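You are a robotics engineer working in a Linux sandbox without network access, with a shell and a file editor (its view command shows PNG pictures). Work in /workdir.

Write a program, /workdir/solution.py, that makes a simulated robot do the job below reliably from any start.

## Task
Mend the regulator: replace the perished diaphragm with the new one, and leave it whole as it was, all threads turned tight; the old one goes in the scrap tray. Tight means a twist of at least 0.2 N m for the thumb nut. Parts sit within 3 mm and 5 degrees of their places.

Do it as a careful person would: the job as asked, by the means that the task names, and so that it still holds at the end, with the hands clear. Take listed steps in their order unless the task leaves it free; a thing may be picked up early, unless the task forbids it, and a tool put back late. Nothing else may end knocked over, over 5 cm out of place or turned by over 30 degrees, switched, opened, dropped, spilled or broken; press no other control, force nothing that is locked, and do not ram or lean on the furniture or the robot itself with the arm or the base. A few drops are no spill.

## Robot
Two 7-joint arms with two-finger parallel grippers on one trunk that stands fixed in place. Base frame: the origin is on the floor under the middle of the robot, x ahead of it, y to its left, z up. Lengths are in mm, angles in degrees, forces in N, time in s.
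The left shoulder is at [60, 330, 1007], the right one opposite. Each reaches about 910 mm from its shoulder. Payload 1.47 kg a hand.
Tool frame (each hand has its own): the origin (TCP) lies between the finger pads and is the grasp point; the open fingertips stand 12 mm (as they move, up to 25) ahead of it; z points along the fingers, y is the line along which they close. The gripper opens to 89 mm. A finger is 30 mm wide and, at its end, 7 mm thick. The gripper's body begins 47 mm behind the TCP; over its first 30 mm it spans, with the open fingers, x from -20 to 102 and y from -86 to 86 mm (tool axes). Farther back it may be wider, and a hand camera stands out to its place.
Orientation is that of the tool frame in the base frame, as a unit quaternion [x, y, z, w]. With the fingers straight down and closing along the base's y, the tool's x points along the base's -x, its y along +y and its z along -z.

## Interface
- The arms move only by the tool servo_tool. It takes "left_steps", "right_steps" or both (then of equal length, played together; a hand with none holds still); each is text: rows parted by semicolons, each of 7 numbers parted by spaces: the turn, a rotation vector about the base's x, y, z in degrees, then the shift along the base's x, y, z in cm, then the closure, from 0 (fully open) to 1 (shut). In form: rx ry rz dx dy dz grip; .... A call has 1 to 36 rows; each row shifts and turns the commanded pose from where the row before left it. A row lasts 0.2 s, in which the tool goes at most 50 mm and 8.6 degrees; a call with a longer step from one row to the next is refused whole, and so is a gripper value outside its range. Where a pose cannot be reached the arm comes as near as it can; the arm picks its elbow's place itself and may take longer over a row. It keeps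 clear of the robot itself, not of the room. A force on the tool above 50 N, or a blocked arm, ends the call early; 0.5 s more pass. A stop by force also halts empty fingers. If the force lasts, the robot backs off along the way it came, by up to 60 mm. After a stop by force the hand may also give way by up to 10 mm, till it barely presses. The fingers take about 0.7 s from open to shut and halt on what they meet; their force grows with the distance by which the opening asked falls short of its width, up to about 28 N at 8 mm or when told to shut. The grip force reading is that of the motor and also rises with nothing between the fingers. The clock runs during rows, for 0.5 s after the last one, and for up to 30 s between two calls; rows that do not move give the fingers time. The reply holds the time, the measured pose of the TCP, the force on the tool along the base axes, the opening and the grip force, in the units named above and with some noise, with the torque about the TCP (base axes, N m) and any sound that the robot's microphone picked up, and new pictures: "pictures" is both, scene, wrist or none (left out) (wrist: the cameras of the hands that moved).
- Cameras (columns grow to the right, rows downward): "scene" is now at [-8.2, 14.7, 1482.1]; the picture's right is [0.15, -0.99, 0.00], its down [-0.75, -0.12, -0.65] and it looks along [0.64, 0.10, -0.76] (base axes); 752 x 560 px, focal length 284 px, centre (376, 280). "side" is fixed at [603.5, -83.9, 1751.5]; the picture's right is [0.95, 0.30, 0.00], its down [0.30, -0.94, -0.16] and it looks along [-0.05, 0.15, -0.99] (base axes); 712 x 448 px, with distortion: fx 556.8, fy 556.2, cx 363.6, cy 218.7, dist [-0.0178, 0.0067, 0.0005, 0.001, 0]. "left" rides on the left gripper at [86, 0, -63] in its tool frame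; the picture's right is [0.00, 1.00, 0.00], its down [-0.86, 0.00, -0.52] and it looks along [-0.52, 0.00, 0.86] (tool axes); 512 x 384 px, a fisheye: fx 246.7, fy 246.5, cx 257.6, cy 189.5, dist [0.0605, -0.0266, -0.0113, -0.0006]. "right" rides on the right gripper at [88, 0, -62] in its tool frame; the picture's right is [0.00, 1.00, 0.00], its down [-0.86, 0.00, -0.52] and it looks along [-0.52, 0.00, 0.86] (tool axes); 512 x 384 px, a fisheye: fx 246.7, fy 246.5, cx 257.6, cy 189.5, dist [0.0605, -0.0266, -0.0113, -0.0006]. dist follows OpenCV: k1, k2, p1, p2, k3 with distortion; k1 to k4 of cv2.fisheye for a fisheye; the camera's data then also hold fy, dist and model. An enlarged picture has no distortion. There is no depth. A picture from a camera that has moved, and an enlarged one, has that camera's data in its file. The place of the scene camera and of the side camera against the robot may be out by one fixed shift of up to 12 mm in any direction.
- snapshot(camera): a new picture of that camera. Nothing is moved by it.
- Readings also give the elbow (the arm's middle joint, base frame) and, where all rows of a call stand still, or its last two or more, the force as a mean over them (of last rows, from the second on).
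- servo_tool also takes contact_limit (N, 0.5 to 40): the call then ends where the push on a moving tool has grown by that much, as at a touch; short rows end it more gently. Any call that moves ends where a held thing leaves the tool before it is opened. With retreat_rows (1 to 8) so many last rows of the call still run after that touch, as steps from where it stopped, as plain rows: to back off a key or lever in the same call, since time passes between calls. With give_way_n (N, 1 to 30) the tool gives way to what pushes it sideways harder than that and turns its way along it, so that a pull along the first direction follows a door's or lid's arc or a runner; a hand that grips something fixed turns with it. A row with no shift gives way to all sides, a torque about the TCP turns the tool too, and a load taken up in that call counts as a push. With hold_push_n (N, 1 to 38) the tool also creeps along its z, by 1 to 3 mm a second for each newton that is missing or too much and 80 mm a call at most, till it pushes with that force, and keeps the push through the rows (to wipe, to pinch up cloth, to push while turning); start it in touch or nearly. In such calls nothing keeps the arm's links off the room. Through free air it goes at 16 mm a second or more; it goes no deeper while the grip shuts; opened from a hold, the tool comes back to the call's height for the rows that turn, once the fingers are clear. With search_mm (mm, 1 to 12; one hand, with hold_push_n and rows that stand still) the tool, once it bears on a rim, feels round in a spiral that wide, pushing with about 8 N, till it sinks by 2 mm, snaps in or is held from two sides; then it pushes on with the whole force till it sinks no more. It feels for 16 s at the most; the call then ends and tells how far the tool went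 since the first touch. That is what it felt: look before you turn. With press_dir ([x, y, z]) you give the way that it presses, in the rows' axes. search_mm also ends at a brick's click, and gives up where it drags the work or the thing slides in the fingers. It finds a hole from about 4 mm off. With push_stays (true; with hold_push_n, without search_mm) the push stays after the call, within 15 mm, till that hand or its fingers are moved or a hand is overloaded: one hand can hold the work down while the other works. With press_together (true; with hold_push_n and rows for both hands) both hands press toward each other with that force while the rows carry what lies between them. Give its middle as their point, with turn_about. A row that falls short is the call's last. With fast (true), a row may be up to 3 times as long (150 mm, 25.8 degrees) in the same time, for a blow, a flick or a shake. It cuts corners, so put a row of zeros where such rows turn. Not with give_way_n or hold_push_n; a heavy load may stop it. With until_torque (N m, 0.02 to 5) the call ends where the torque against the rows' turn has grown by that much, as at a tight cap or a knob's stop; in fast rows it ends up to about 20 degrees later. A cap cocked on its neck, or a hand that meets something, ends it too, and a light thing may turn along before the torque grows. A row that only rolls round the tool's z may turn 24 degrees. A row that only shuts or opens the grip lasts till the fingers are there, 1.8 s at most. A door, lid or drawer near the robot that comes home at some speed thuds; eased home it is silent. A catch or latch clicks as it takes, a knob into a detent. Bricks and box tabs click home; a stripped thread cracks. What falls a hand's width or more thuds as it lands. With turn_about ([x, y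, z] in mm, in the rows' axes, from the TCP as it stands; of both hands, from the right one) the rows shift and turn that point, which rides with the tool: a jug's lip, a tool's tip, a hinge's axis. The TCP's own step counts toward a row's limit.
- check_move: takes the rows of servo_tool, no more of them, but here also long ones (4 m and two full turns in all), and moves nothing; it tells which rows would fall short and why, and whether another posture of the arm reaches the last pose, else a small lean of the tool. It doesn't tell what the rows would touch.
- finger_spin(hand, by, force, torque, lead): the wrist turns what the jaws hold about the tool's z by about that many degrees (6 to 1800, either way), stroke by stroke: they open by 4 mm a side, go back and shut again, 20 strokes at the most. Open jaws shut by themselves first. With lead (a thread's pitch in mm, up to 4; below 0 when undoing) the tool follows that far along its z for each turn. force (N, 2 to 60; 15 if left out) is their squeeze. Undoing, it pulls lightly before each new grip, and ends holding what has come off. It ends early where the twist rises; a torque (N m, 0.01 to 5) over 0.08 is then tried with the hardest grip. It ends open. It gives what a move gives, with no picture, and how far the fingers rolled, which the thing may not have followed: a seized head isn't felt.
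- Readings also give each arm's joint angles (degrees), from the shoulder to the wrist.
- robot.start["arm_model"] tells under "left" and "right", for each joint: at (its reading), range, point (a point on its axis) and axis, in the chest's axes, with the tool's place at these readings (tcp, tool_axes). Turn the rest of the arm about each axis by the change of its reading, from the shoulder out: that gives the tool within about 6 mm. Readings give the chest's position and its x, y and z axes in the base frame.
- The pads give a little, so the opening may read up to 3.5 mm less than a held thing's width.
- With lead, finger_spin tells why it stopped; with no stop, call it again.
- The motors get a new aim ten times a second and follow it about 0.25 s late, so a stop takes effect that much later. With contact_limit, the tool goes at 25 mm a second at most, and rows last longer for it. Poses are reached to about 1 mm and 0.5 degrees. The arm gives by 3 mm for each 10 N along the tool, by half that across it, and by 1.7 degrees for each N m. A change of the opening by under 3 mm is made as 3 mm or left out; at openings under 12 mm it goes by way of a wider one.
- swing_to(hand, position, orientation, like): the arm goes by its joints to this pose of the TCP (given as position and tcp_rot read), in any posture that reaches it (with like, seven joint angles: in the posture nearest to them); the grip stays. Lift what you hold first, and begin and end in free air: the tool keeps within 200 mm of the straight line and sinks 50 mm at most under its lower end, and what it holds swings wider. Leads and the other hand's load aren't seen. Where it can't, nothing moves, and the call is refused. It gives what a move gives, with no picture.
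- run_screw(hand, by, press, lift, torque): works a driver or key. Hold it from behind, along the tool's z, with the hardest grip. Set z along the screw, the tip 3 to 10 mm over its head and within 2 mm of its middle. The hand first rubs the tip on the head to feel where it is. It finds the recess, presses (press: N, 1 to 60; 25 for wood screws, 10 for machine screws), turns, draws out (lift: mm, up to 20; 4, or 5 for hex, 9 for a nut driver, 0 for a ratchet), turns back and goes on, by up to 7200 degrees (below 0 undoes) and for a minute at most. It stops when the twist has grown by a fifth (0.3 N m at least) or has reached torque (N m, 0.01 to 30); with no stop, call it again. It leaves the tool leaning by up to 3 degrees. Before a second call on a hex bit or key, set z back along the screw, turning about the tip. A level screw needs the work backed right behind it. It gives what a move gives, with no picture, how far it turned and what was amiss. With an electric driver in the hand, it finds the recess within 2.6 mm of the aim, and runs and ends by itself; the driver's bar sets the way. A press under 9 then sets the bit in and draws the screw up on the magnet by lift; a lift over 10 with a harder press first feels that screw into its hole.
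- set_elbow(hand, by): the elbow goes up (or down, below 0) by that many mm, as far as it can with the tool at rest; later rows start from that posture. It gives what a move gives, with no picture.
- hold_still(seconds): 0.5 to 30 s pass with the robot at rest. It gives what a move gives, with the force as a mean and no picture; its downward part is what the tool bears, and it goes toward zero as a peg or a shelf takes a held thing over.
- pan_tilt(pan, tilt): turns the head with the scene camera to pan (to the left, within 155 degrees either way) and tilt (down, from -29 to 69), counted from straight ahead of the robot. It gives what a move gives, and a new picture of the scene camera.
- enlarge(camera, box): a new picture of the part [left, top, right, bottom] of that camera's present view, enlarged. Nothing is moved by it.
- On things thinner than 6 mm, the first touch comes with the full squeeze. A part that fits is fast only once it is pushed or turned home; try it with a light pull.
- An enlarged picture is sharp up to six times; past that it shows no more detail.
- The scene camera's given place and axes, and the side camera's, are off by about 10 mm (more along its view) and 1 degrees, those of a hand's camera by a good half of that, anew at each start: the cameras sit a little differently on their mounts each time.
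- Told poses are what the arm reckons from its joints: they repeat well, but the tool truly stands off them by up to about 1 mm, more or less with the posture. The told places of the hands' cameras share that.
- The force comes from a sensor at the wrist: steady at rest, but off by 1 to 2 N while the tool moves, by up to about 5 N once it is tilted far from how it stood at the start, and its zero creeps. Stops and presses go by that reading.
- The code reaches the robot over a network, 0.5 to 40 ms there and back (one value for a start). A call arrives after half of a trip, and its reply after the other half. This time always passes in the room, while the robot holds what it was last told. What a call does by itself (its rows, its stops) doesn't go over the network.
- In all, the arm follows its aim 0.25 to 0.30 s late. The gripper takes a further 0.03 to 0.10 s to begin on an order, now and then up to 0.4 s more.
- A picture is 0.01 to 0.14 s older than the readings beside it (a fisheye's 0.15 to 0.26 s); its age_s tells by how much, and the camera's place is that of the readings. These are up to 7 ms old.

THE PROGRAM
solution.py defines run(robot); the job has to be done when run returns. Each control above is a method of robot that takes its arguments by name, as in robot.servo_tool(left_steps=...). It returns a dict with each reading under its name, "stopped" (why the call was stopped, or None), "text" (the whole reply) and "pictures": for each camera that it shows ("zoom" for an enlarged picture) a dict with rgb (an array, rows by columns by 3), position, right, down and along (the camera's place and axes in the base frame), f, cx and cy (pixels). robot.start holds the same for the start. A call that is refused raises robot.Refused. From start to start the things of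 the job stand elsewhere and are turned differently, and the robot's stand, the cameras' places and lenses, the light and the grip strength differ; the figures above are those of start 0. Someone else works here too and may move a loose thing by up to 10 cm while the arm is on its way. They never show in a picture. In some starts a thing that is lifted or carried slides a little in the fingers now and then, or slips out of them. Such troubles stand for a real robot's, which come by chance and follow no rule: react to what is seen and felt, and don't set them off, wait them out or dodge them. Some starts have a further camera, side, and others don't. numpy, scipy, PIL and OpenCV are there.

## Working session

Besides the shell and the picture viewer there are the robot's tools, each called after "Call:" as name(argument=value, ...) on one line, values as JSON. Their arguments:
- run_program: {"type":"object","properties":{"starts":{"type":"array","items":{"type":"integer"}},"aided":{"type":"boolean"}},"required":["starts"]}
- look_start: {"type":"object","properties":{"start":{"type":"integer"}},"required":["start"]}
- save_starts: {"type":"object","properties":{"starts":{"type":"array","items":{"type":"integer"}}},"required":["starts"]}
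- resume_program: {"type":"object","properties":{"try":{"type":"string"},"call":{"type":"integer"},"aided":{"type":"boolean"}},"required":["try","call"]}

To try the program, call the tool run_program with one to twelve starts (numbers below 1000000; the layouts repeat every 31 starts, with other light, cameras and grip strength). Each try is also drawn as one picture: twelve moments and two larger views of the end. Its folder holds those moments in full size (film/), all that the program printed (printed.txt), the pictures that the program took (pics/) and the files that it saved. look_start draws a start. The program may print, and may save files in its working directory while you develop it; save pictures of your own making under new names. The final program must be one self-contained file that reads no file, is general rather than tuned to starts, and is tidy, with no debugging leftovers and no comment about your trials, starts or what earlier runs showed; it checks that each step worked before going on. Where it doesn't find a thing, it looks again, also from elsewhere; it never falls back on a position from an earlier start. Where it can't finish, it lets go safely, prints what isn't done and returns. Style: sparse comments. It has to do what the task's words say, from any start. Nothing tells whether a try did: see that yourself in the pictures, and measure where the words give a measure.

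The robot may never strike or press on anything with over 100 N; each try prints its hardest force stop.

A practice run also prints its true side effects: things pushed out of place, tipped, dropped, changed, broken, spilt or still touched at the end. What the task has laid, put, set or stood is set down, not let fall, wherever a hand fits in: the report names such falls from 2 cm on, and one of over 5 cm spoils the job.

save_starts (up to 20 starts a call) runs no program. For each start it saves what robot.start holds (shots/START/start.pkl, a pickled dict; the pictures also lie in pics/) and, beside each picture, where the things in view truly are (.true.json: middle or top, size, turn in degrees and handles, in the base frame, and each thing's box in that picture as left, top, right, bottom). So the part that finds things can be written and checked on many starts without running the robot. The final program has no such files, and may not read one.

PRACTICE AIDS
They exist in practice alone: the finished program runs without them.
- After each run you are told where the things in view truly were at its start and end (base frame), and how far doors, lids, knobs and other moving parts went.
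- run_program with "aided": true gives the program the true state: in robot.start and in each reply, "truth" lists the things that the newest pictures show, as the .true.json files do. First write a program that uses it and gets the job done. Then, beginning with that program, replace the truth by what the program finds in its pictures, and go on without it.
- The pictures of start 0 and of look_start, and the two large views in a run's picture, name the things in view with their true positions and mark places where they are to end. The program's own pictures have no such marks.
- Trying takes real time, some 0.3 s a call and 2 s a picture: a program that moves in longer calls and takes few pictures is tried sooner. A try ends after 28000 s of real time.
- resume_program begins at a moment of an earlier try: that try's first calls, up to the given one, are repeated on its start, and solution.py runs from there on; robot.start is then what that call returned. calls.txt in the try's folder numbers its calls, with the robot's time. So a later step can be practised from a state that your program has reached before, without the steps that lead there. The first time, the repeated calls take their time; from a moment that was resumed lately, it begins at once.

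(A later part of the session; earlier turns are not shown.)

```bash
cd /workdir; cat src/d_*.py src/e_*.py
```

```text
WRIST_BEHIND, WRIST_ASIDE, ARM_LENGTH = 247., 76., 648.
YAW_RANGE = (30, 280)
WORK_POSTURE = (20, 25, 0, 100, 0, 75, -80)


class Arm:
    """Tracks one arm's commanded pose (aim) and measured pose (at)."""

    def __init__(self, robot, side):
        self.robot, self.side = robot, side
        self.sign = 1 if side == 'left' else -1
        self.shoulder = np.array([60., 330. * self.sign, 1007.])
        self.read(robot.start)
        self.aim = self.rest = self.at
        self.rest_posture = robot.start[f'{side}_joint angles']
        self.opening = self.width
        self.lens = robot.start['pictures'][side]
        self.camera_in_tool = inverse(self.at) @ View(self.lens).told
        self.mount = np.eye(4)
        self.seat = None
        self.held = self.in_hand = self.held_width = None

    def read(self, reply):
        self.at = np.eye(4)
        self.at[:3, :3] = Rotation.from_quat(reply[f'{self.side}_tcp_rot']).as_matrix()
        self.at[:3, 3] = reply[f'{self.side}_position']
        self.width = reply[f'{self.side}_width']
        self.force = np.array(reply[f'{self.side}_force'])
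        self.stopped = reply['stopped'] or ''

    def take(self, reply):
        """Reads the reply to a move, and notices a lost load."""
        self.read(reply)
        if self.stopped:
            self.aim = self.at
        if self.held and (self.width < self.held_width - 5 or 'left the tool' in self.stopped):
            part, self.held = self.held, None
            part.at, part.astray = self.at @ self.in_hand, True
            raise Trouble(f'the {part.name} slipped out of the fingers')

    def wrist_yaw(self, tools):
        return (self.sign * hand_yaw(tools) + 30) % 360 - 30

    def yaw_along(self, yaw):
        """Of the two hand yaws along that line, the one that suits the wrist."""
        return 115 * self.sign + wrap(yaw - 115 * self.sign, 180)

    def reaches(self, tools, spare=0.):
        along = tools[..., :3, 2]
        wrist = tools[..., :3, 3] - WRIST_BEHIND * along - self.shoulder
        ahead = (wrist * along).sum(-1)
        aside = np.sqrt((wrist ** 2).sum(-1) - ahead ** 2)
        return np.hypot(ahead, aside - WRIST_ASIDE) < ARM_LENGTH - spare

    def drawn_in(self, tool, spare=3.):
        """The nearest pose toward the shoulder that the arm reaches."""
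        for share in np.linspace(0, 0.5, 200):
            nearer = shifted(tool, (self.shoulder - place_of(tool)) * [share, share, 0])
            if self.reaches(nearer, spare):
                break
        return nearer

    def swing(self, goal, posture):
        self.aim = goal
        self.take(self.robot.swing_to(hand=self.side, position=place_of(goal).tolist(), like=list(posture),
                                      orientation=Rotation.from_matrix(goal[:3, :3]).as_quat().tolist()))
        if self.stopped:
            raise Trouble(f'the {self.side} arm was {self.stopped}')

    def follow(self, steps, **options):
        """Plays (pose, opening) steps, one to a row; tells whether all were played."""
        for first in range(0, len(steps), 36):
            rows = []
            for goal, opening in steps[first:first + 36]:
                rows.append([*turn_between(self.aim, goal), *(place_of(goal) - place_of(self.aim)) / 10,
                             np.clip(1 - opening / FULL_WIDTH, 0, 1)])
                self.aim, self.opening = goal, opening
            text = '; '.join(' '.join(f'{v:.4f}' for v in row) for row in rows)
            self.take(self.robot.servo_tool(**{f'{self.side}_steps': text}, **options))
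            if 'hold_push_n' in options:
                self.aim = self.at
            if self.stopped:
                return False
        return True

    def line(self, goals, step, turn=8., opening=None, start=None):
        steps = []
        start = self.aim if start is None else start
        opening = self.opening if opening is None else opening
        for goal in goals:
            shift, rotation = place_of(goal) - place_of(start), turn_between(start, goal)
            count = max(1, math.ceil(max(np.linalg.norm(shift) / step, np.linalg.norm(rotation) / turn)))
            steps += [(shifted(turned(start, rotation * k), shift * k), opening)
                      for k in np.arange(1, count + 1) / count]
            start = goal
        return steps

    def move(self, *goals, opening=None, step=None):
        """Moves through free air and comes to rest."""
        steps = self.line(goals, step or (25 if self.held else 45), opening=None if self.held else opening)
        if not self.follow(steps + steps[-1:] * 2):
            raise Trouble(f'the {self.side} arm was {self.stopped}')
        miss = place_of(self.at) - place_of(self.aim)
        if np.linalg.norm(miss) > 6:
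            raise Trouble(f'the {self.side} arm fell short of its goal')
        # Part of each miss is a lasting offset of the command: allow for it from here on.
        self.aim = shifted(turned(self.aim, 0.4 * turn_between(self.aim, self.at)), 0.4 * miss)

    def settle(self, goal):
        for _ in range(4):
            self.move(goal)
            if apart(place_of(self.at), place_of(goal)) < 0.3:
                break

    def raised(self, tool, height):
        return self.drawn_in(shifted(tool, UP * max(height - tool[2, 3], 0)))

    def travel(self, goal, height, opening=None):
        """Moves to the goal, keeping above that height on the way across."""
        leaning = min(tilt_of(self.aim), tilt_of(goal)) < 170
        start, end = (self.raised(tool, height + 45 * leaning) for tool in (self.aim, goal))
        if opening is not None and self.aim[2, 3] < height - 3:
            self.move(start)
        way = [start, end, goal]
        yaws = self.wrist_yaw(np.array([start, end]))
        if np.ptp(yaws) > (60 if leaning else 140):
            way.insert(1, self.drawn_in(hand_pose((place_of(start) + place_of(end)) / 2, self.sign * yaws.mean())))
        self.move(*way, opening=opening)

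    def feel(self, goal, limit=3., step=2.):
        """Moves slowly toward the goal; tells whether it touched something on the way."""
        start = self.aim
        steps = self.line([goal], step)
        if self.follow(steps + steps[-1:], contact_limit=limit):
            return False
        if 'line' in self.stopped:
            way = place_of(goal) - place_of(start)
            self.aim = shifted(goal, way * (place_of(self.at) - place_of(goal)).dot(way) / way.dot(way))
        return True

    def jaws(self, opening):
        self.held = None
        self.follow([(self.aim, opening)])

    def regrip(self, goal, opening):
        """The steps that open the fingers, go to the goal and shut them."""
        back = self.line([goal], 5, 22.6, opening)
        return [(self.aim, opening)] + back + back[-1:] + [(goal, 0.)]

    def stroke(self, start, end, opening, turn, **options):
        """Takes a new grip at start and turns to end; tells whether it got there."""
        ahead = self.line([end], 5, turn, 0., start)
        return self.follow(self.regrip(start, opening) + ahead + ahead[-1:], **options)

    def eased(self, tool):
        """The pose shifted a little the way that the hand is pushed sideways."""
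        return shifted(tool, np.clip(0.08 * self.force, -0.6, 0.6) * [1, 1, 0])

    def look(self, point=None, size=None):
        """A picture from the hand: all that it sees, or a square of that size round the point."""
        if point is None:
            picture = self.robot.snapshot(camera=self.side)['pictures'][self.side]
        else:
            camera = self.at @ self.camera_in_tool @ self.mount
            half = np.clip(0.5 * size * self.lens['f'] / np.linalg.norm(point - place_of(camera)), 45, 170)
            bounds = np.array(self.lens['rgb'].shape[1::-1])
            centre = np.clip(View(self.lens).pixels(point, camera), half, bounds - half)
            frame = [int(v) for v in (*(centre - half), *(centre + half))]
            picture = self.robot.enlarge(camera=self.side, box=frame)['pictures']['zoom']
        view = View(picture, self.mount)
        view.fingers.add(fingers(self.width), self.at)
        DEV.picture(self, view)  #D
        return view


BITES = ((0, 8), (0, 4), (-6, 6), (6, 6), (-6, 4), (6, 4), (-11, 4), (11, 4))
NOMINAL_SEAT = (650., 0., 800.)
Grasp = namedtuple('Grasp', 'tool width square cost')


class Part:
    """A loose thing. Its colour shows at the height waist; grips are (width, height), the usual one first."""

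    def __init__(self, name, shape, tints, radius, waist, grips=(), below=Shape(), is_round=True, soft=False):
        self.name, self.shape, self.tints = name, shape, tints
        self.radius, self.waist, self.grips, self.is_round = radius, waist, grips, is_round
        self.height = shape.points[:, 2].max()
        self.all_round = Shape().add(shape).add(below)
        self.coloured = shape.corners
        self.squeezed = [shape.narrowed(k) for k in (0.8, 0.83, 0.86, 0.89, 0.93, 1)] if soft else [shape]
        self.at = None
        self.astray = self.undisturbed = False
        self.homes, self.axes, self.tried = {}, {}, []

    def middle(self, at=None):
        return apply(self.at if at is None else at, UP * self.waist)

    @cached_property
    def holds(self):
        """Tool poses on the part, with their widths and costs; the first is the square one."""
        ways = [(hand_pose(UP * height, 0, lean) @ pose((aside, 0, depth - tip_ahead(width))), width,
                 10 + 0.5 * abs(lean) + abs(aside) + abs(depth - 8) + 15 * rank)
                for rank, (width, height) in enumerate(self.grips)
                for lean in wrap(np.arange(0, 360, 10)) for aside, depth in BITES]
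        tools, widths, costs = (np.array(column) for column in zip(*ways))
        costs[0] = 0
        return tools, widths, costs

    @property
    def width(self):
        return self.grips[0][0]

    @property
    def hold(self):
        """The TCP's height over the foot in the square grasp."""
        return self.holds[0][0, 2, 3]

    def landing(self, in_hand, width):
        """How badly the part, held so, can be stood up on the origin, and the tool pose for it at yaw 0."""
        options = []
        for lean in range(-35, 56, 5):
            tool = hand_pose((0, 0, 0), 0, lean)
            at = tool @ in_hand
            foot = self.shape.lowest(at)
            low = min(foot, (hand_points(width) @ tool[2, :3]).min() - 1)
            cost = tilt_of(at) + 3 * (foot - low) + 0.2 * abs(lean)
            options.append((cost, shifted(tool, -np.array([*self.middle(at)[:2], low]))))
        return min(options, key=lambda option: option[0])


class Workplace:
    """What is known of the things, and how a hand can get at them."""

    def __init__(self):
        self.nuts = [Part('thumb nut', NUT, {'brass': 1}, 13, 12, [(26, 11), (26, 7.5)], NUT_BELOW) for _ in range(2)]
        self.cover = Part('cover', COVER, {'blue': 1}, 57, 10, [(34, 19), (64, 4)], COVER_BELOW, is_round=False)
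        self.old, self.new = (Part(name, DIAPHRAGM, tints, 25.5, 5, [(12, 17), (51, 3)], soft=True) for name, tints in
                              (('old diaphragm', {'dun': 1, 'grey': 0.7}), ('new diaphragm', {'red': 1})))
        self.new.homes = self.old.homes
        self.new.coloured = Shape().cylinder(25.5, 1, 4.4).corners
        self.tray = Part('scrap tray', TRAY, {'grey': 1, 'dun': 1}, 80, 18, is_round=False)
        self.things = [*self.nuts, self.cover, self.old, self.new, self.tray]
        self.seat = flat(NOMINAL_SEAT, 90)

    @property
    def bench(self):
        return self.seat[2, 3] - SEAT_HEIGHT

    @property
    def clear(self):
        """The TCP's height at which a held part passes over the regulator."""
        return self.seat[2, 3] + 70

    def on_bench(self, point):
        return np.array([point[0], point[1], self.bench])

    def in_work_area(self, point):
        offset = (point - place_of(self.seat))[:2]
        return ((offset > WORK_AREA[0]) & (offset < WORK_AREA[1])).all()

    def home(self, part, arm):
        """The part's place in the regulator as that arm's camera measures it."""
        if arm in part.homes:
            return part.homes[arm]
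        if part in self.nuts:
            return arm.seat @ pose((STUD_X * (1 - 2 * self.nuts.index(part)), 0, FLANGE))
        return arm.seat @ pose(UP * (0 if part is self.cover else -RECESS_DEPTH))

    def on_regulator(self, at):
        x, y, _ = apply(inverse(self.seat), place_of(at))
        return abs(x) < 100 and abs(y) < 45

    def on_stud(self, at):
        x, y, z = apply(inverse(self.seat), place_of(at))
        return math.hypot(abs(x) - STUD_X, y) < 6 and z > -4 and tilt_of(at) < 15

    def in_tray(self, at):
        x, y, z = apply(inverse(self.tray.at), place_of(at))
        return abs(x) < 50 and abs(y) < 40 and z < 30

    def at_rest(self, part, at):
        """The measured pose, set upright if it nearly is, and onto the surface that it nearly touches."""
        azimuth = math.degrees(math.atan2(at[1, 2], at[0, 2]))
        middle = part.middle(at)
        if tilt_of(at) < 5 + 60 / part.radius:
            at = flat(middle - UP * part.waist, yaw_of(self.seat if part.is_round else at))
        elif part.is_round:
            at = flat(place_of(at), azimuth) @ pose(turn=(0, tilt_of(at), 0))
        if self.on_regulator(at):
            level = self.seat[2, 3] + BOARD_TOP
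        else:
            level = self.bench + TRAY_FLOOR * (part is not self.tray and not self.tray.astray and self.in_tray(at))
        gap = part.shape.lowest(at) - level
        return shifted(at, UP * -gap) if gap < 5 else at

    def cards(self, behind=0.):
        ahead = wrap(yaw_of(self.seat) - 90, 180)
        return Shape().add(CARDS, flat(place_of(self.seat), ahead) @ pose((max(CARDS_BEHIND, behind), 0, 0)))

    def others(self, part):
        return [other for other in self.things if other is not part and other.at is not None and not other.astray]

    def obstacles(self, part, at):
        shape = self.cards(at[0, 3] + part.radius - self.seat[0, 3]).add(BODY, self.seat)
        for other in self.others(part):
            shape.add(other.shape, other.at)
        return shape

    def grasp(self, arm, part, at, square=False):
        """The best way for that arm to take the part at that pose, or None."""
        if part in self.nuts and self.on_stud(at):
            tool = hand_pose(apply(at, UP * part.hold), arm.yaw_along(yaw_of(self.seat)))
            return Grasp(tool, part.width, True, 0) if arm.reaches(shifted(tool, UP * 10)) else None
        holds, widths, costs = (column[:1 if square else None] for column in part.holds)
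        spins = np.arange(0, 360, 15)
        tools = np.array([at @ flat((0, 0, 0), spin) for spin in spins])[:, None] @ holds
        yaws = arm.wrist_yaw(tools)
        lean = np.degrees(np.arccos(np.clip(-tools[..., 2, 2], -1, 1)))
        roll = np.degrees(np.arcsin(np.clip(np.abs(tools[..., 2, 1]), 0, 1)))
        costs = costs + 0.05 * np.abs(yaws - 90) + 0.2 * lean + 0.7 * roll
        if not part.is_round:
            costs += 0.15 * np.abs(wrap(spins, 180))[:, None]
        for failed in part.tried:
            costs += 8 * ((tools[..., :3, :3] * failed[:3, :3]).sum((2, 3)) > 2.85)
        usable = (yaws > YAW_RANGE[0]) & (yaws < YAW_RANGE[1]) & (lean < 58) & (roll < 30)
        costs[~(usable & arm.reaches(shifted(tools, UP * 25)))] = np.inf
        obstacles, best = self.obstacles(part, at), None
        for spin, hold in zip(*np.unravel_index(np.argsort(costs, axis=None), costs.shape)):
            cost, tool, width = costs[spin, hold], tools[spin, hold], widths[hold]
            if cost >= (best.cost if best else np.inf):
                break
            points = apply(backed_off(tool, tip_ahead(width + 12) - tip_ahead(width)), hand_points(width + 12))
            room = 4 * (points[:, 2].min() - self.bench)
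            if room > 2.5 and part.shape.gap(apply(inverse(at), points)) > 2.5:
                room = min(room, obstacles.gap(points), 12)
                if room > 2.5:
                    cost += 12 - room + (part.landing(inverse(tool) @ at, width)[0] if hold else 0)
                    if not best or cost < best.cost:
                        best = Grasp(tool, width, hold == 0, cost)
        return best

    def placing(self, arm, part, spot, in_hand, width):
        """A tool pose that stands the held part on the spot with room round the hand, or None."""
        base = part.landing(in_hand, width)[1]
        if part.is_round:
            yaws = [arm.sign * yaw for yaw in sorted(range(*YAW_RANGE, 15), key=lambda yaw: abs(yaw - 90))]
        else:
            yaws = [arm.yaw_along(yaw_of(spot) - yaw_of(base @ in_hand))]
        obstacles = self.obstacles(part, spot)
        for yaw in yaws:
            tool = flat(place_of(spot), yaw) @ base
            if arm.reaches(shifted(tool, UP * 35), 4) and obstacles.gap(apply(tool, hand_points(width + 12))) > 9:
                return tool
        return None
```

```bash
cd /workdir; cat src/f_*.py
```

```text
class Finder(Workplace):
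    """Moves the cameras about and finds the things."""

    def __init__(self, robot):
        super().__init__()
        self.robot = robot
        self.arms = [Arm(robot, 'left'), Arm(robot, 'right')]
        self.active = None
        self.sides = cycle([(150, 40), (60, 170), (130, 30), (90, 200)])

    def regroup(self, arm):
        """Brings the arm to a well-stretched posture over the bench."""
        if arm.aim[2, 3] < self.clear + 55:
            arm.move(arm.raised(arm.aim, self.clear + 60))
        arm.swing(hand_pose((NOMINAL_SEAT[0] - 60, 150 * arm.sign, self.clear + 60), 75 * arm.sign), WORK_POSTURE)

    def stow(self):
        if self.active:
            self.regroup(self.active)
            self.active.swing(self.active.rest, self.active.rest_posture)
            self.active = None

    def use(self, arm):
        if self.active is not arm:
            self.stow()
            self.active = arm
            self.regroup(arm)

    def arm_near(self, point):
        if self.active and apart(point, self.active.shoulder) < 660:
            return self.active
        return min(self.arms, key=lambda arm: apart(point, arm.shoulder))

    def overlook(self, arm, point, height, yaw=75, lead=45, opening=FULL_WIDTH):
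        """Brings the hand over the point and that far past it, but never far behind the regulator."""
        self.use(arm)
        tcp = np.array([*point[:2], height]) + lead * heading(yaw * arm.sign)
        tcp[:2] = np.clip(tcp[:2], (500, -600), place_of(self.seat)[:2] + (30, WORK_AREA[1, 1]))
        arm.travel(arm.drawn_in(hand_pose(tcp, yaw * arm.sign), 12), self.clear, opening)

    def overview(self, arm, y):
        """A wide picture of the bench from the front."""
        self.overlook(arm, (self.seat[0, 3] - 90, y), self.clear + 70, 30, 0)
        return arm.look()

    def survey(self):
        """A picture of the bench from the head."""
        self.stow()
        whole = View(self.robot.pan_tilt(pan=0, tilt=48)['pictures']['scene'])
        corners = [(x, y, self.bench) for x in (470, 850) for y in (-560, 560)]
        pixels = np.clip(whole.pixels(corners), 0, whole.rgb.shape[1::-1])
        frame = [int(v) for v in (*pixels.min(0), *pixels.max(0))]
        return View(self.robot.enlarge(camera='scene', box=frame)['pictures']['zoom'])

    def masked(self, view, part):
        """The view, blind to other things of the part's colour."""
        if part in self.nuts:
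            view.lookalikes.add(PIPES, self.seat)
        if part in (self.old, self.tray):
            view.lookalikes.add(self.cards())
        for other in self.others(part):
            if other.tints.keys() == part.tints.keys():
                view.lookalikes.add(other.shape, other.at)
        return view

    def candidates(self, view, part, centre, half):
        return [at for at in sightings(self.masked(view, part), part, centre, half)
                if self.in_work_area(place_of(at)) and not (part is self.tray and self.on_regulator(at))]

    def search(self, part, level):
        """Yields rough poses of the part, looking from the head and then from the hands."""
        yield from self.candidates(self.survey(), part, np.array([600, 0, level]), 520)
        for y, from_front in ((200, True), (-200, True), (-60, False), (60, False), (-400, True)):
            point = np.array([self.seat[0, 3], self.seat[1, 3] + y, level])
            arm = self.arm_near(point)
            if from_front:
                view = self.overview(arm, point[1])
            else:
                self.overlook(arm, point, self.clear + 60)
                view = arm.look()
            yield from self.candidates(view, part, point, 260)

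    def see(self, arm, part, guess):
        """The part's pose from where the hand is, if it still lies much as guessed; else None."""
        view = arm.look(part.middle(guess), 2 * part.radius + 45)
        standing = tilt_of(guess) < 1
        spin = 0 if part.is_round or not standing else 3
        at, support = locate(view, part.shape if standing else part.all_round, guess, (4, 4, 2, 0, 0, spin),
                             yaws=range(-16, 17, 4) if spin else (0,))
        share = colour_share(view, part, at)
        DEV.log('  see', part.name, DEV.show(at), round(support, 2), round(share, 2), DEV.true(part, at))  #D
        if support < (0.55 if standing else 0.35) or share < 0.5:
            return None
        ray, drop = part.middle(at) - view.eye, guess[2, 3] - at[2, 3]
        return shifted(at, ray / ray[2] * drop) if abs(drop) < 2.5 else at

    def examine(self, part, rough):
        """The part's pose near a rough one, however it lies, from two sides; or None."""
        point = part.middle(rough)
        arm, views = self.arm_near(point), []
        for yaw in next(self.sides):
            self.overlook(arm, point, self.clear + part.radius / 2, yaw, 0)
            views.append(self.masked(arm.look(point, 2 * part.radius + 110), part))
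        at, support = best_pose(views, part, rough)
        DEV.log('  examine', part.name, DEV.show(at), round(support, 2), DEV.true(part, at)); DEV.case(self, part, rough, views)  #D
        twins = [other for other in self.others(part) if other.shape is part.shape]
        if support < 0.45 or any(np.linalg.norm(other.middle() - part.middle(at)) < 10 for other in twins):
            return None
        return self.at_rest(part, at)

    def find(self, part):
        """Looks for the part round its last place, then everywhere."""
        def places():
            if part.at is not None:
                point = self.on_bench(place_of(part.at))
                arm = self.arm_near(point)
                self.overlook(arm, point, self.clear + 60)
                yield from self.candidates(arm.look(), part, point, 200)
            if part is self.old:
                yield shifted(self.tray.at, UP * TRAY_FLOOR)
                yield shifted(self.seat, UP * -RECESS_DEPTH)
            yield from self.search(part, self.bench)

        part.astray = True
        for place in places():
            at = self.examine(part, place)
            if at is not None:
                part.at, part.astray = at, False
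                return
        raise Trouble(f'the {part.name} was not found')

    def see_regulator(self, arm, guess):
        """The whole regulator in one picture of the hand camera, which may be uncalibrated."""
        view = arm.look(place_of(guess), 240)
        for rough in sightings(view, self.cover, place_of(guess), 40)[:1]:
            rough = flat(place_of(rough), yaw_of(guess) + wrap(yaw_of(rough) - yaw_of(guess), 180))
            at, support = locate(view, WHOLE, rough, (5, 5, 8, 0, 0, 3), 12, range(-16, 17, 8), range(-12, 13, 4))
            DEV.log('  regulator', arm.side, DEV.show(at), round(support, 2))  #D
            if support > 0.45:
                return view, at
        return view, None

    def calibrate(self, arm, guess):
        """Finds the regulator and the camera's true mount together, from several sides."""
        views, poses = [], []
        arm.mount = np.eye(4)
        for yaw, height in ((85, 58), (30, 28), (90, 3), (140, 28), (195, 33), (165, 48), (110, 43), (50, 48)):
            self.overlook(arm, place_of(guess), self.clear + height, yaw, opening=70)
            view, at = self.see_regulator(arm, guess)
            if at is not None:
                views.append(view)
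                poses.append(at)
                guess = flat((*place_of(at)[:2], guess[2, 3]), yaw_of(at))
            if len(views) == 5 or not views and yaw == 30:
                break
        if len(views) < 3:
            return False
        equations = np.vstack([np.c_[view.told[:3, :3], -np.eye(3)] for view in views] + [0.05 * np.eye(3, 6)])
        solved = np.linalg.lstsq(equations, np.r_[-np.ravel([place_of(at) for at in poses]), 0, 0, 0], rcond=None)[0]
        seat, mount = flat(solved[3:], np.median([yaw_of(at) for at in poses])), pose(solved[:3])
        height = self.feel_seat(arm, seat) if all(a.seat is None for a in self.arms) else self.seat[2, 3]
        rise = UP * (height - seat[2, 3])
        for view in views:
            view.mount = mount @ pose(view.told[:3, :3].T @ rise)
        seat, support = fit(WHOLE, shifted(seat, rise), views, (5, 5, 0, 0, 0, 2), (2.5, 1.2, 0.7, 0.7),
                            mount_freedom=(5, 5, 5, 0.7, 0.7, 0.7))
        DEV.log('calibrated', arm.side, DEV.show(seat), round(support, 2), len(views), place_of(views[0].mount).round(1), DEV.true(self.cover, seat))  #D
        if support > 0.4:
            arm.seat, arm.mount = seat, views[0].mount
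        return support > 0.4

    def feel_seat(self, arm, seat):
        """Touches the top of the cover, since pictures from above leave its height open."""
        top = place_of(seat) + UP * (self.cover.height + tip_ahead(0))
        arm.travel(arm.drawn_in(hand_pose(top + UP * 25, arm.yaw_along(yaw_of(seat)))), self.clear, 0.)
        if not arm.feel(shifted(arm.aim, UP * -50)):
            raise Trouble('the cover was not felt where it was seen')
        height = arm.at[2, 3] - self.cover.height - tip_ahead(0)
        arm.move(shifted(arm.aim, UP * 20))
        return height

    def get_bearings(self):
        for arm in self.arms:
            arm.seat = None
        for rough in self.search(self.cover, self.seat[2, 3]):
            first = self.arm_near(place_of(rough))
            self.seat = flat((*place_of(rough)[:2], self.seat[2, 3]), 90)
            if self.calibrate(first, rough):
                break
        else:
            self.seat = flat(NOMINAL_SEAT, 90)
            raise Trouble('the regulator was not found')
        self.seat = first.seat
        second = self.arms[1 - self.arms.index(first)]
        if not self.calibrate(second, self.seat):
            raise Trouble(f'the {second.side} hand camera could not be calibrated')
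        for part in (*self.nuts, self.cover, self.old):
            part.at, part.undisturbed = self.home(part, first), True
```

```bash
cd /workdir; cat src/g_*.py src/h_*.py
```

```text
class Handler(Finder):
    """Takes parts and leaves them."""

    def free_spot(self, arm, part, in_hand, width, taker):
        """A tool pose that leaves the part on bare bench near by, where the taker can get it squarely."""
        view = self.overview(arm, self.seat[1, 3])
        cell = 5.
        points = grid(self.on_bench(place_of(self.seat)), 350, cell)
        bare = disc_mean(view.tinted(points, bench=1), 0, 2) > 0.5
        gap = cv2.distanceTransform(bare.astype(np.uint8), cv2.DIST_L2, 5) * cell
        if not part.is_round:
            along = np.round(25 * heading(yaw_of(self.seat))[:2] / cell).astype(int)
            gap = np.min([np.roll(gap, k * along, (0, 1)) for k in (-1, 0, 1)], 0) - 10
        cost = np.linalg.norm(points - self.on_bench(place_of(part.at)), axis=2) - 3 * np.minimum(gap, 70)
        usable = (gap > 36) & (points[..., 0] < self.seat[0, 3] + 10) & (points[..., 0] > 500)
        for user in (arm, taker):
            usable &= np.linalg.norm((points - user.shoulder)[..., :2], axis=2) < 690
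        for point in points[usable][np.argsort(cost[usable])][:1200:3]:
            spot = flat(point, yaw_of(self.seat))
            tool = self.placing(arm, part, spot, in_hand, width)
            later = tool is not None and self.grasp(taker, part, spot, square=True)
            if later and later.cost < 6 + 8 * len(part.tried):
                return tool
        raise Trouble(f'there is no free place for the {part.name}')

    def approach(self, arm, part, grasp):
        """Brings the open fingers round the part after a last look; returns the tool pose."""
        self.use(arm)
        arm.travel(backed_off(grasp.tool, part.height + 14), self.clear, grasp.width + 12)
        part.astray = True
        at = self.see(arm, part, part.at)
        if at is None:
            raise Trouble(f'the {part.name} is no longer where it was')
        tool, part.at = at @ inverse(part.at) @ grasp.tool, at
        part.tried.append(tool)
        arm.move(backed_off(tool, part.height + 4))
        arm.feel(tool, 4, 5)
        if np.linalg.norm(place_of(arm.at) - place_of(tool)) > 3.5:
            raise Trouble(f'the fingers met something on the way to the {part.name}')
        arm.in_hand = inverse(arm.at) @ at
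        if part.undisturbed and grasp.square:
            self.see_in_hand(arm, part)
            at = arm.at @ arm.in_hand
            part.homes[arm] = flat(place_of(at), yaw_of(at))
            DEV.log('home', part.name, DEV.show(part.homes[arm]))  #D
        return tool

    def pick(self, arm, part, grasp):
        DEV.log('pick', part.name, arm.side, DEV.tool(grasp.tool), grasp[1:])  #D
        tool = self.approach(arm, part, grasp)
        part.undisturbed = False
        arm.jaws(0.)
        if not grasp.width - (4 if grasp.width == part.width else 14) < arm.width < grasp.width + 2.5:
            raise Trouble(f'the {part.name} is not between the fingers')
        if part in self.nuts and self.on_stud(part.at):
            self.unscrew(arm, part, tool)
        if part.is_round and grasp.square:
            arm.in_hand = hand_pose(UP * part.hold, 0)
        arm.held, arm.held_width, part.astray, part.tried = part, arm.width, False, []
        arm.move(arm.drawn_in(shifted(arm.aim, UP * 20), -3), step=5)

    def unscrew(self, arm, nut, tool):
        """Turns the nut, with a light pull toward the end of the thread, till it comes away."""
        travel = max(self.seat[2, 3] + STUD_TOP - 3 - nut.at[2, 3], 0)
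        for count in range(int(4 * travel / PITCH) + 16):
            rise = min(count * PITCH / 4, travel)
            level = shifted(tool, UP * rise)
            end = shifted(turned(level, UP * 45), UP * (4 if rise > travel - 2.5 else 0.5))
            if not arm.stroke(turned(level, UP * -45), end, nut.width + 7, 22.6):
                raise Trouble(f'turning the nut was {arm.stopped}')
            DEV.log('    stroke', count, round(arm.at[2, 3] - level[2, 3], 1), DEV.hand(arm))  #D
            if arm.width < nut.width - 4:
                raise Trouble('the nut is no longer between the fingers')
            if arm.at[2, 3] - level[2, 3] > 2.7 and not arm.feel(shifted(arm.aim, UP * 4), 4):
                DEV.log('free after', count + 1, DEV.hand(arm))  #D
                return
            tool = arm.eased(tool)
            if apart(place_of(tool), place_of(self.home(nut, arm))) < 6:
                nut.axes[arm] = place_of(tool)[:2]
        raise Trouble('the nut does not come off')

    def see_in_hand(self, arm, part):
        """Measures how the part sits between the fingers."""
        guess = arm.at @ arm.in_hand
        view = arm.look(part.middle(guess), 2 * part.radius + 30)
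        yaws = (0,) if part.is_round else range(-12, 13, 4)
        freedom = (3, 1, 1.5, 0.5, 2, 0 if part.is_round else 4)
        fits = [locate(view, shape, guess, freedom, 8, (-6, 0, 6), yaws, arm.at[:3, :3])
                for shape in (part.squeezed if arm.held else [part.shape])]
        at, support = max(fits, key=lambda found: found[1])
        DEV.log('  in hand', part.name, DEV.rel(arm, at), [round(s, 2) for _, s in fits], DEV.true(part, at))  #D
        if support < 0.5:
            raise Trouble(f'the {part.name} sits askew in the fingers')
        arm.in_hand = inverse(arm.at) @ at

    def release(self, arm, part):
        part.astray = True
        arm.jaws(arm.held_width + 13)
        arm.move(backed_off(arm.aim, part.height + 14), step=10)

    def confirm(self, arm, part, expected, tolerance):
        """Checks that the part just left by the hand sits as expected."""
        part.at, part.astray = expected, True
        at = self.see(arm, part, expected)
        if at is None or np.linalg.norm(place_of(at) - place_of(expected)) > tolerance:
            raise Trouble(f'the {part.name} does not sit as it should')
        part.at, part.astray = at, False

    def set_down(self, arm, part, tool):
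        arm.travel(shifted(tool, UP * 35), self.clear)
        arm.move(shifted(tool, UP * 20))
        touched = arm.feel(shifted(tool, UP * -10))
        DEV.log('set down', part.name, DEV.hand(arm), touched, round(arm.at[2, 3] - tool[2, 3], 1))  #D
        if not touched or arm.at[2, 3] > tool[2, 3] + 14:
            raise Trouble(f'the {part.name} did not come to rest at the height expected')
        part.at = self.at_rest(part, tool @ arm.in_hand)
        self.release(arm, part)
        if tilt_of(tool) > 172 and tilt_of(part.at) < 1:
            self.confirm(arm, part, part.at, 12)

    def park(self, part, taker=None):
        """Moves the part to a free place on the bench, and sets it as nearly upright as can be."""
        grasps = {arm: self.grasp(arm, part, part.at) for arm in self.arms}
        able = [arm for arm in self.arms if grasps[arm]]
        if not able:
            part.astray = True
            raise Trouble(f'no hand can get at the {part.name}')
        arm = min(able, key=lambda arm: grasps[arm].cost + 0.05 * apart(place_of(part.at), arm.shoulder))
        grasp = grasps[arm]
        taker = taker or next(iter(part.homes), arm)
        tool = self.free_spot(arm, part, inverse(grasp.tool) @ part.at, grasp.width, taker)
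        spot = self.at_rest(part, tool @ inverse(grasp.tool) @ part.at)
        self.pick(arm, part, grasp)
        if grasp.square:
            tool = self.placing(arm, part, flat(self.on_bench(part.middle(spot)), yaw_of(spot)), arm.in_hand, grasp.width)
        self.set_down(arm, part, tool)

    def fetch(self, part, users):
        """Returns one of these arms holding the part squarely, by way of the bench if need be."""
        for _ in range(5):
            if part.astray:
                self.find(part)
            for arm in users:
                grasp = tilt_of(part.at) < 1 and self.grasp(arm, part, part.at, square=True)
                if grasp:
                    self.pick(arm, part, grasp)
                    return arm
            self.park(part, users[0])
        raise Trouble(f'the {part.name} cannot be got hold of')

    def let_go(self):
        """Leaves the hands empty and above the work."""
        arm = self.active
        if arm is None:
            return
        part = arm.held
        if not part and arm.aim[2, 3] < self.clear - 2:
            arm.jaws(max(arm.width + 8 * (arm.opening < 5), 20))
        self.regroup(arm)
        if part:
            part.at = arm.at @ arm.in_hand
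            self.set_down(arm, part, self.free_spot(arm, part, arm.in_hand, round(arm.held_width), arm))


TORQUES = (0.33, 0.33, 0.28, 0.24)
TRIES = 7


class Job(Handler):
    def tool_for(self, arm, part, at):
        """The tool pose that puts the held part there, turned whichever way suits the wrist."""
        tool = at @ inverse(arm.in_hand)
        turn = arm.yaw_along(yaw_of(self.seat) if part.is_round else hand_yaw(tool)) - hand_yaw(tool)
        tool = turned(tool, UP * turn, place_of(at))
        if tilt_of(tool) > 177.5:
            tool = hand_pose((0, 0, 0), hand_yaw(tool))
            tool = shifted(tool, place_of(at) - apply(tool, place_of(arm.in_hand)))
        return tool

    def lower_into_place(self, part, rim, depth):
        """Fetches the part and lowers it past a rim that high, till it is at most depth over its home."""
        arm = self.fetch(part, sorted(part.homes or self.arms, key=lambda a: apart(place_of(self.seat), a.shoulder)))
        home = self.home(part, arm)
        arm.travel(shifted(self.tool_for(arm, part, home), UP * (rim + 14)), self.clear)
        for _ in range(2):
            self.see_in_hand(arm, part)
            tool = self.tool_for(arm, part, home)
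            arm.move(shifted(tool, UP * (rim + 8)))
            arm.settle(shifted(tool, UP * (rim + 3)))
            arm.feel(shifted(arm.aim, UP * -(rim + 7)), 4)
            DEV.log('lower', part.name, (place_of(arm.at) - place_of(tool)).round(1), DEV.hand(arm))  #D
            if arm.at[2, 3] - tool[2, 3] > depth:
                arm.follow([(arm.aim, 0.)] * 3, hold_push_n=6, search_mm=3)
                DEV.log('searched', part.name, (place_of(arm.at) - place_of(tool)).round(1), DEV.hand(arm))  #D
            if arm.at[2, 3] - tool[2, 3] < depth:
                return arm, tool
            arm.move(shifted(tool, UP * (rim + 14)), step=5)
        raise Trouble(f'the {part.name} did not go into its place')

    def nut_grip(self, arm, nut):
        x, y, z = apply(self.home(nut, arm), UP * nut.hold)
        return hand_pose((*nut.axes.get(arm, (x, y)), z), arm.yaw_along(yaw_of(self.seat)))

    def run_down(self, nut):
        """Starts the nut on its stud and turns it till it bears; returns the arm."""
        arm, tool = self.lower_into_place(nut, STUD_TOP - FLANGE, 8.3)
        pressed = shifted(tool, UP * (arm.at[2, 3] - tool[2, 3] - 2.5))
        grip = self.nut_grip(arm, nut)
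        arm.follow(arm.line([pressed, *(turned(pressed, UP * k, place_of(grip)) for k in (45, -45))], 2, 15))
        arm.held, nut.at, nut.astray = None, shifted(self.home(nut, arm), UP * 4), True
        for count in range(1, 40):
            level = shifted(grip, UP * max(6 - count * PITCH / 4, 0))
            end = shifted(turned(level, UP * -45), UP * (-3 if count < 4 else -0.5))
            if not arm.stroke(turned(level, UP * 45), end, nut.width + 7, 15, until_torque=0.15):
                DEV.log('run down after', count, DEV.hand(arm))  #D
                return arm
            DEV.log('    stroke', count, DEV.hand(arm))  #D
            if arm.width < nut.width - 4:
                raise Trouble('the nut is no longer between the fingers')
            grip = arm.eased(grip)
            nut.axes[arm] = place_of(grip)[:2]
        raise Trouble('the nut does not take the thread')

    def tighten(self, arm, nut):
        """Turns the nut till it resists with well over the twist asked for."""
        tool = self.nut_grip(arm, nut)
        for torque in TORQUES:
            arm.follow(arm.regrip(turned(tool, UP * 25), nut.width + 7))
            arm.follow(arm.line([turned(tool, UP * -35)], 5, 3), until_torque=torque)
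            DEV.log('tight', torque, DEV.hand(arm), arm.stopped[:50])  #D
            if 'torque' in arm.stopped and arm.width > nut.width - 4:
                break
        else:
            raise Trouble('the nut does not come tight')
        arm.jaws(nut.width + 7)
        arm.move(tool, shifted(tool, UP * 25), step=10)
        self.confirm(arm, nut, self.home(nut, arm), 2.5)

    def take_stock(self):
        for part in (self.tray, self.new):
            if part.at is None:
                self.find(part)

    def take_off(self, part):
        for _ in range(5):
            if part.astray:
                self.find(part)
            if tilt_of(part.at) < 1 and part.at[2, 3] < self.bench + 3:
                return
            self.park(part)
        raise Trouble(f'the {part.name} cannot be stood on the bench')

    def measure_recess(self):
        """Lets a hand that can fetch the new diaphragm see how the old one sits."""
        if self.old.astray:
            self.find(self.old)
        for arm in self.arms:
            grasp = self.grasp(arm, self.old, self.old.at, square=True)
            if grasp and not self.old.homes and self.grasp(arm, self.new, self.new.at, square=True):
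                self.approach(arm, self.old, grasp)
                arm.move(backed_off(arm.aim, 30), step=10)
                self.old.astray, self.old.tried = False, []

    def scrap(self):
        old, tray = self.old, self.tray
        for part in (tray, old):
            if part.astray:
                self.find(part)
        if self.in_tray(old.at):
            return
        arm = self.fetch(old, [min(self.arms, key=lambda arm: apart(place_of(tray.at), arm.shoulder))])
        self.overlook(arm, place_of(tray.at), self.clear + 30)
        at = self.see(arm, tray, tray.at)
        tool = at is not None and self.placing(arm, old, shifted(at, UP * TRAY_FLOOR), arm.in_hand, old.width)
        if at is None or tool is None:
            tray.astray = True
            raise Trouble('the scrap tray is no longer where it was')
        tray.at = at
        self.set_down(arm, old, tool)

    def fit_part(self, part, rim):
        arm, _ = self.lower_into_place(part, rim, 2.5)
        part.at = self.home(part, arm)
        self.release(arm, part)
        self.confirm(arm, part, part.at, 2.7)

    def screw_on(self, nut):
        self.tighten(self.run_down(nut), nut)

    def check_tight(self, nut):
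        arm = next(iter(nut.homes))
        self.use(arm)
        tool = self.nut_grip(arm, nut)
        arm.travel(shifted(tool, UP * 22), self.clear, nut.width + 12)
        if arm.feel(tool, 4, 5) and arm.at[2, 3] > tool[2, 3] + 2.5:
            raise Trouble('the fingers met something on the way to the nut')
        self.tighten(arm, nut)

    def attempt(self, name, step):
        for count in range(TRIES):
            try:
                if count:
                    self.let_go()
                step()
                return True
            except (Trouble, self.robot.Refused) as trouble:
                print(f'While {name}: {trouble}.')
                DEV.trouble(self)  #D
        return False

    def steps(self):
        first, second = self.nuts
        return [('finding the regulator', self.get_bearings),
                ('finding the tray and the new diaphragm', self.take_stock),
                ('taking off the first nut', lambda: self.take_off(first)),
                ('taking off the second nut', lambda: self.take_off(second)),
                ('taking off the cover', lambda: self.take_off(self.cover)),
                ('measuring the recess', self.measure_recess),
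                ('scrapping the old diaphragm', self.scrap),
                ('fitting the new diaphragm', lambda: self.fit_part(self.new, RECESS_DEPTH)),
                ('fitting the cover', lambda: self.fit_part(self.cover, STUD_TOP)),
                ('fitting the first nut', lambda: self.screw_on(first)),
                ('fitting the second nut', lambda: self.screw_on(second)),
                ('checking that the second nut is tight', lambda: self.check_tight(second)),
                ('checking that the first nut is tight', lambda: self.check_tight(first))]

    def do(self, steps):
        undone = []
        for index, (name, step) in enumerate(steps):
            DEV.log('==', name); DEV.save(self)  #D
            if not self.attempt(name, step):
                self.attempt('letting go', self.let_go)
                undone.append(name)
                if step != self.scrap or self.old.undisturbed:
                    undone += [later for later, _ in steps[index + 1:]]
                    break
        self.attempt('clearing the hands', self.stow)
        if undone:
            print(f'Not done: {", ".join(undone)}.')
        DEV.end()  #D


def run(robot):
    robot = DEV.wrap(robot)  #D
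    job = Job(robot)
    job.do(job.steps())
```

```bash
cd /workdir; cat dev/devlog.py; cat dev/mont.py; ls runs* tries* 2>/dev/null | tail -30
```

```text
import pickle, sys
np.set_printoptions(suppress=True, linewidth=200)
class Proxy:
    def __init__(self, robot):
        self._r = robot; self.start = robot.start; self.Refused = robot.Refused
    def __getattr__(self, name):
        f = getattr(self._r, name)
        def call(**k):
            DEV.n += 1
            if DEV.hook: DEV.hook(name, k)
            r = f(**k); DEV.reply(r); return r
        return call
class Dev:
    hook = None; t = 0; elbow = 0; truth = []; seen = set(); n = 0; pics = {}; r = {}
    def wrap(self, robot):
        return Proxy(robot)
    def reply(self, r):
        if r.get('truth'): self.truth = r['truth']
        if 'left_elbow' not in r: return
        self.t = r['time']; self.elbow = max(self.elbow, r['left_elbow'][1]); self.r = r
        keys = ('time', 'left_', 'right_', 'chest', 'head', 'right joints', 'left joints', 'hardest', 'stops so far')
        x = ' | '.join(l for l in r['text'].split('\n') if not l.startswith(keys))
        if x and self.t > 0 and not r.get('pictures'): self.log('    reply:', x[:260])
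        for k in ('leant', 'thud', 'crack'):
            if k in x and k not in self.seen: self.seen.add(k); print('NOTE t=%.0f' % self.t, x[:100])
    def picture(self, arm, view):
        view.meta = dict(n=self.n, mount=arm.mount, tool=arm.at, width=arm.width, side=arm.side, truth=self.truth, key=(tuple(view.picture['position']), view.picture['f'], view.picture['cx']))
        self.pics[self.n] = view.meta
        pickle.dump(self.pics, open('pics.pkl', 'wb'))
    def case(self, job, part, rough, views):
        pickle.dump(dict(part=job.things.index(part), rough=rough, seat=job.seat, things=[(p.at, p.astray) for p in job.things],
                         views=[(v.meta, {**v.picture, 'rgb': cv2.imencode('.png', v.rgb)[1]}) for v in views]), open('case_%03d.pkl' % self.n, 'wb'))
    def tool(self, m):
        return '%s y%.0f lean %.0f roll %.0f' % (place_of(m).round(1), hand_yaw(m), math.degrees(math.asin(m[2, 0])), math.degrees(math.asin(m[2, 1])))
    def true(self, part, at):
        key = {'old diaphragm': 'perished'}.get(part.name, part.name.split()[0])
        ts = self.truth['things'] if isinstance(self.truth, dict) else self.truth
        c = apply(at, UP * part.height / 2)
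        ts = [t for t in ts if key in t['name'] and 'centre' in t]
        if not ts: return ''
        t = min(ts, key=lambda t: np.linalg.norm(t['centre'] - c))
        return '| err %s true yaw %s tilt %s' % ((c - t['centre']).round(1), t['yaw'], t['tilt'])
    def log(self, *a):
        with open('log.txt', 'a') as f: print('%5.0f #%d' % (self.t, self.n), *a, file=f)
    def show(self, m):
        return '%s y%.1f t%.1f' % (place_of(m).round(1), yaw_of(m), tilt_of(m))
    def hand(self, arm):
        r = self.r
        return '%s y%.1f t%.1f w%.1f f%s tq%s' % (place_of(arm.at).round(1), hand_yaw(arm.at), 180 - tilt_of(arm.at), arm.width, r.get(arm.side + '_force'), r.get(arm.side + '_wrist_torque'))
    def rel(self, arm, at):
        g = inverse(arm.at) @ at
        return '%s tilt %s yaw %.1f w%.1f' % (place_of(g).round(2), np.degrees(g[:2, 2]).round(1), wrap(yaw_of(at) - hand_yaw(arm.at), 180), arm.width)
    def trouble(self, job):
        self.log('TROUBLE', sys.exc_info()[1]); self.save(job)
    def save(self, job):
        ps = {k: {a: b for a, b in vars(p).items() if a in ('at', 'astray', 'undisturbed', 'tried')} for k, p in enumerate(job.things)}
        for k, p in enumerate(job.things):
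            ps[k]['homes'] = {a.side: h for a, h in p.homes.items()}; ps[k]['axes'] = {a.side: h for a, h in p.axes.items()}
        arms = [{**{k: v for k, v in vars(a).items() if k not in ('robot', 'held', 'lens')}, 'lens': {**a.lens, 'rgb': a.lens['rgb'].shape},
                 'held': job.things.index(a.held) if a.held else None} for a in job.arms]
        pickle.dump(dict(parts=ps, arms=arms, seat=job.seat, active=job.arms.index(job.active) if job.active else None, n=self.n, t=self.t), open('state_%03d.pkl' % self.n, 'wb'))
    def restore(self, robot, s):
        robot = Proxy(robot); self.n = s['n']
        real = Arm.__init__; Arm.__init__ = lambda *a: None
        job = Job(robot); Arm.__init__ = real
        for a, d in zip(job.arms, s['arms']):
            vars(a).update(d); a.robot = robot; a.lens = {**d['lens'], 'rgb': np.zeros(d['lens']['rgb'], np.uint8)}
            a.held = None if d['held'] is None else job.things[d['held']]
        for k, p in enumerate(job.things):
            d = s['parts'][k]
            vars(p).update({a: d[a] for a in ('at', 'astray', 'undisturbed', 'tried')})
            p.homes.update({a: d['homes'][a.side] for a in job.arms if a.side in d['homes']})
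            p.axes.update({a: d['axes'][a.side] for a in job.arms if a.side in d['axes']})
        job.seat = s['seat']; job.active = None if s['active'] is None else job.arms[s['active']]
        return job
    def end(self):
        self.log('end; max left elbow y', self.elbow)
DEV = Dev()
import sys, cv2, numpy as np, glob, os
def mont(files, out='v.png', cols=4, size=384):
    ims=[]
    for f in files:
        im=cv2.imread(f) if isinstance(f,str) else f
        s=size/max(im.shape[:2]); im=cv2.resize(im,None,fx=s,fy=s,interpolation=cv2.INTER_AREA)
        t=np.zeros((size,size,3),np.uint8); t[:im.shape[0],:im.shape[1]]=im[:size,:size]
        if isinstance(f,str): cv2.putText(t,os.path.basename(f)[:-4],(3,14),0,.5,(0,0,255),1)
        ims.append(t)
    while len(ims)%cols: ims.append(np.zeros_like(ims[0]))
    cv2.imwrite(out,np.vstack([np.hstack(ims[i:i+cols]) for i in range(0,len(ims),cols)]))
if __name__=='__main__':
    run=sorted(glob.glob('runs/%s*'%sys.argv[1]),key=len)[0]; cols=int(sys.argv[2]); size=int(sys.argv[3])
    fs=[]
    for n in sys.argv[4:]: fs+=sorted(glob.glob('%s/pics/%s*.png'%(run,n)))
    mont(fs,cols=cols,size=size)
012_start5
013_start0
013_start1
013_start10
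013_start13
013_start15
013_start2
013_start3
013_start4
013_start5
013_start6
013_start8
013_start9
014_start0
014_start1
014_start2
014_start6
015_start13
015_start2
016_start1
016_start10
016_start14
016_start15
016_start2
016_start6
017_start2
018_start10
018_start15
018_start2
018_start6
```

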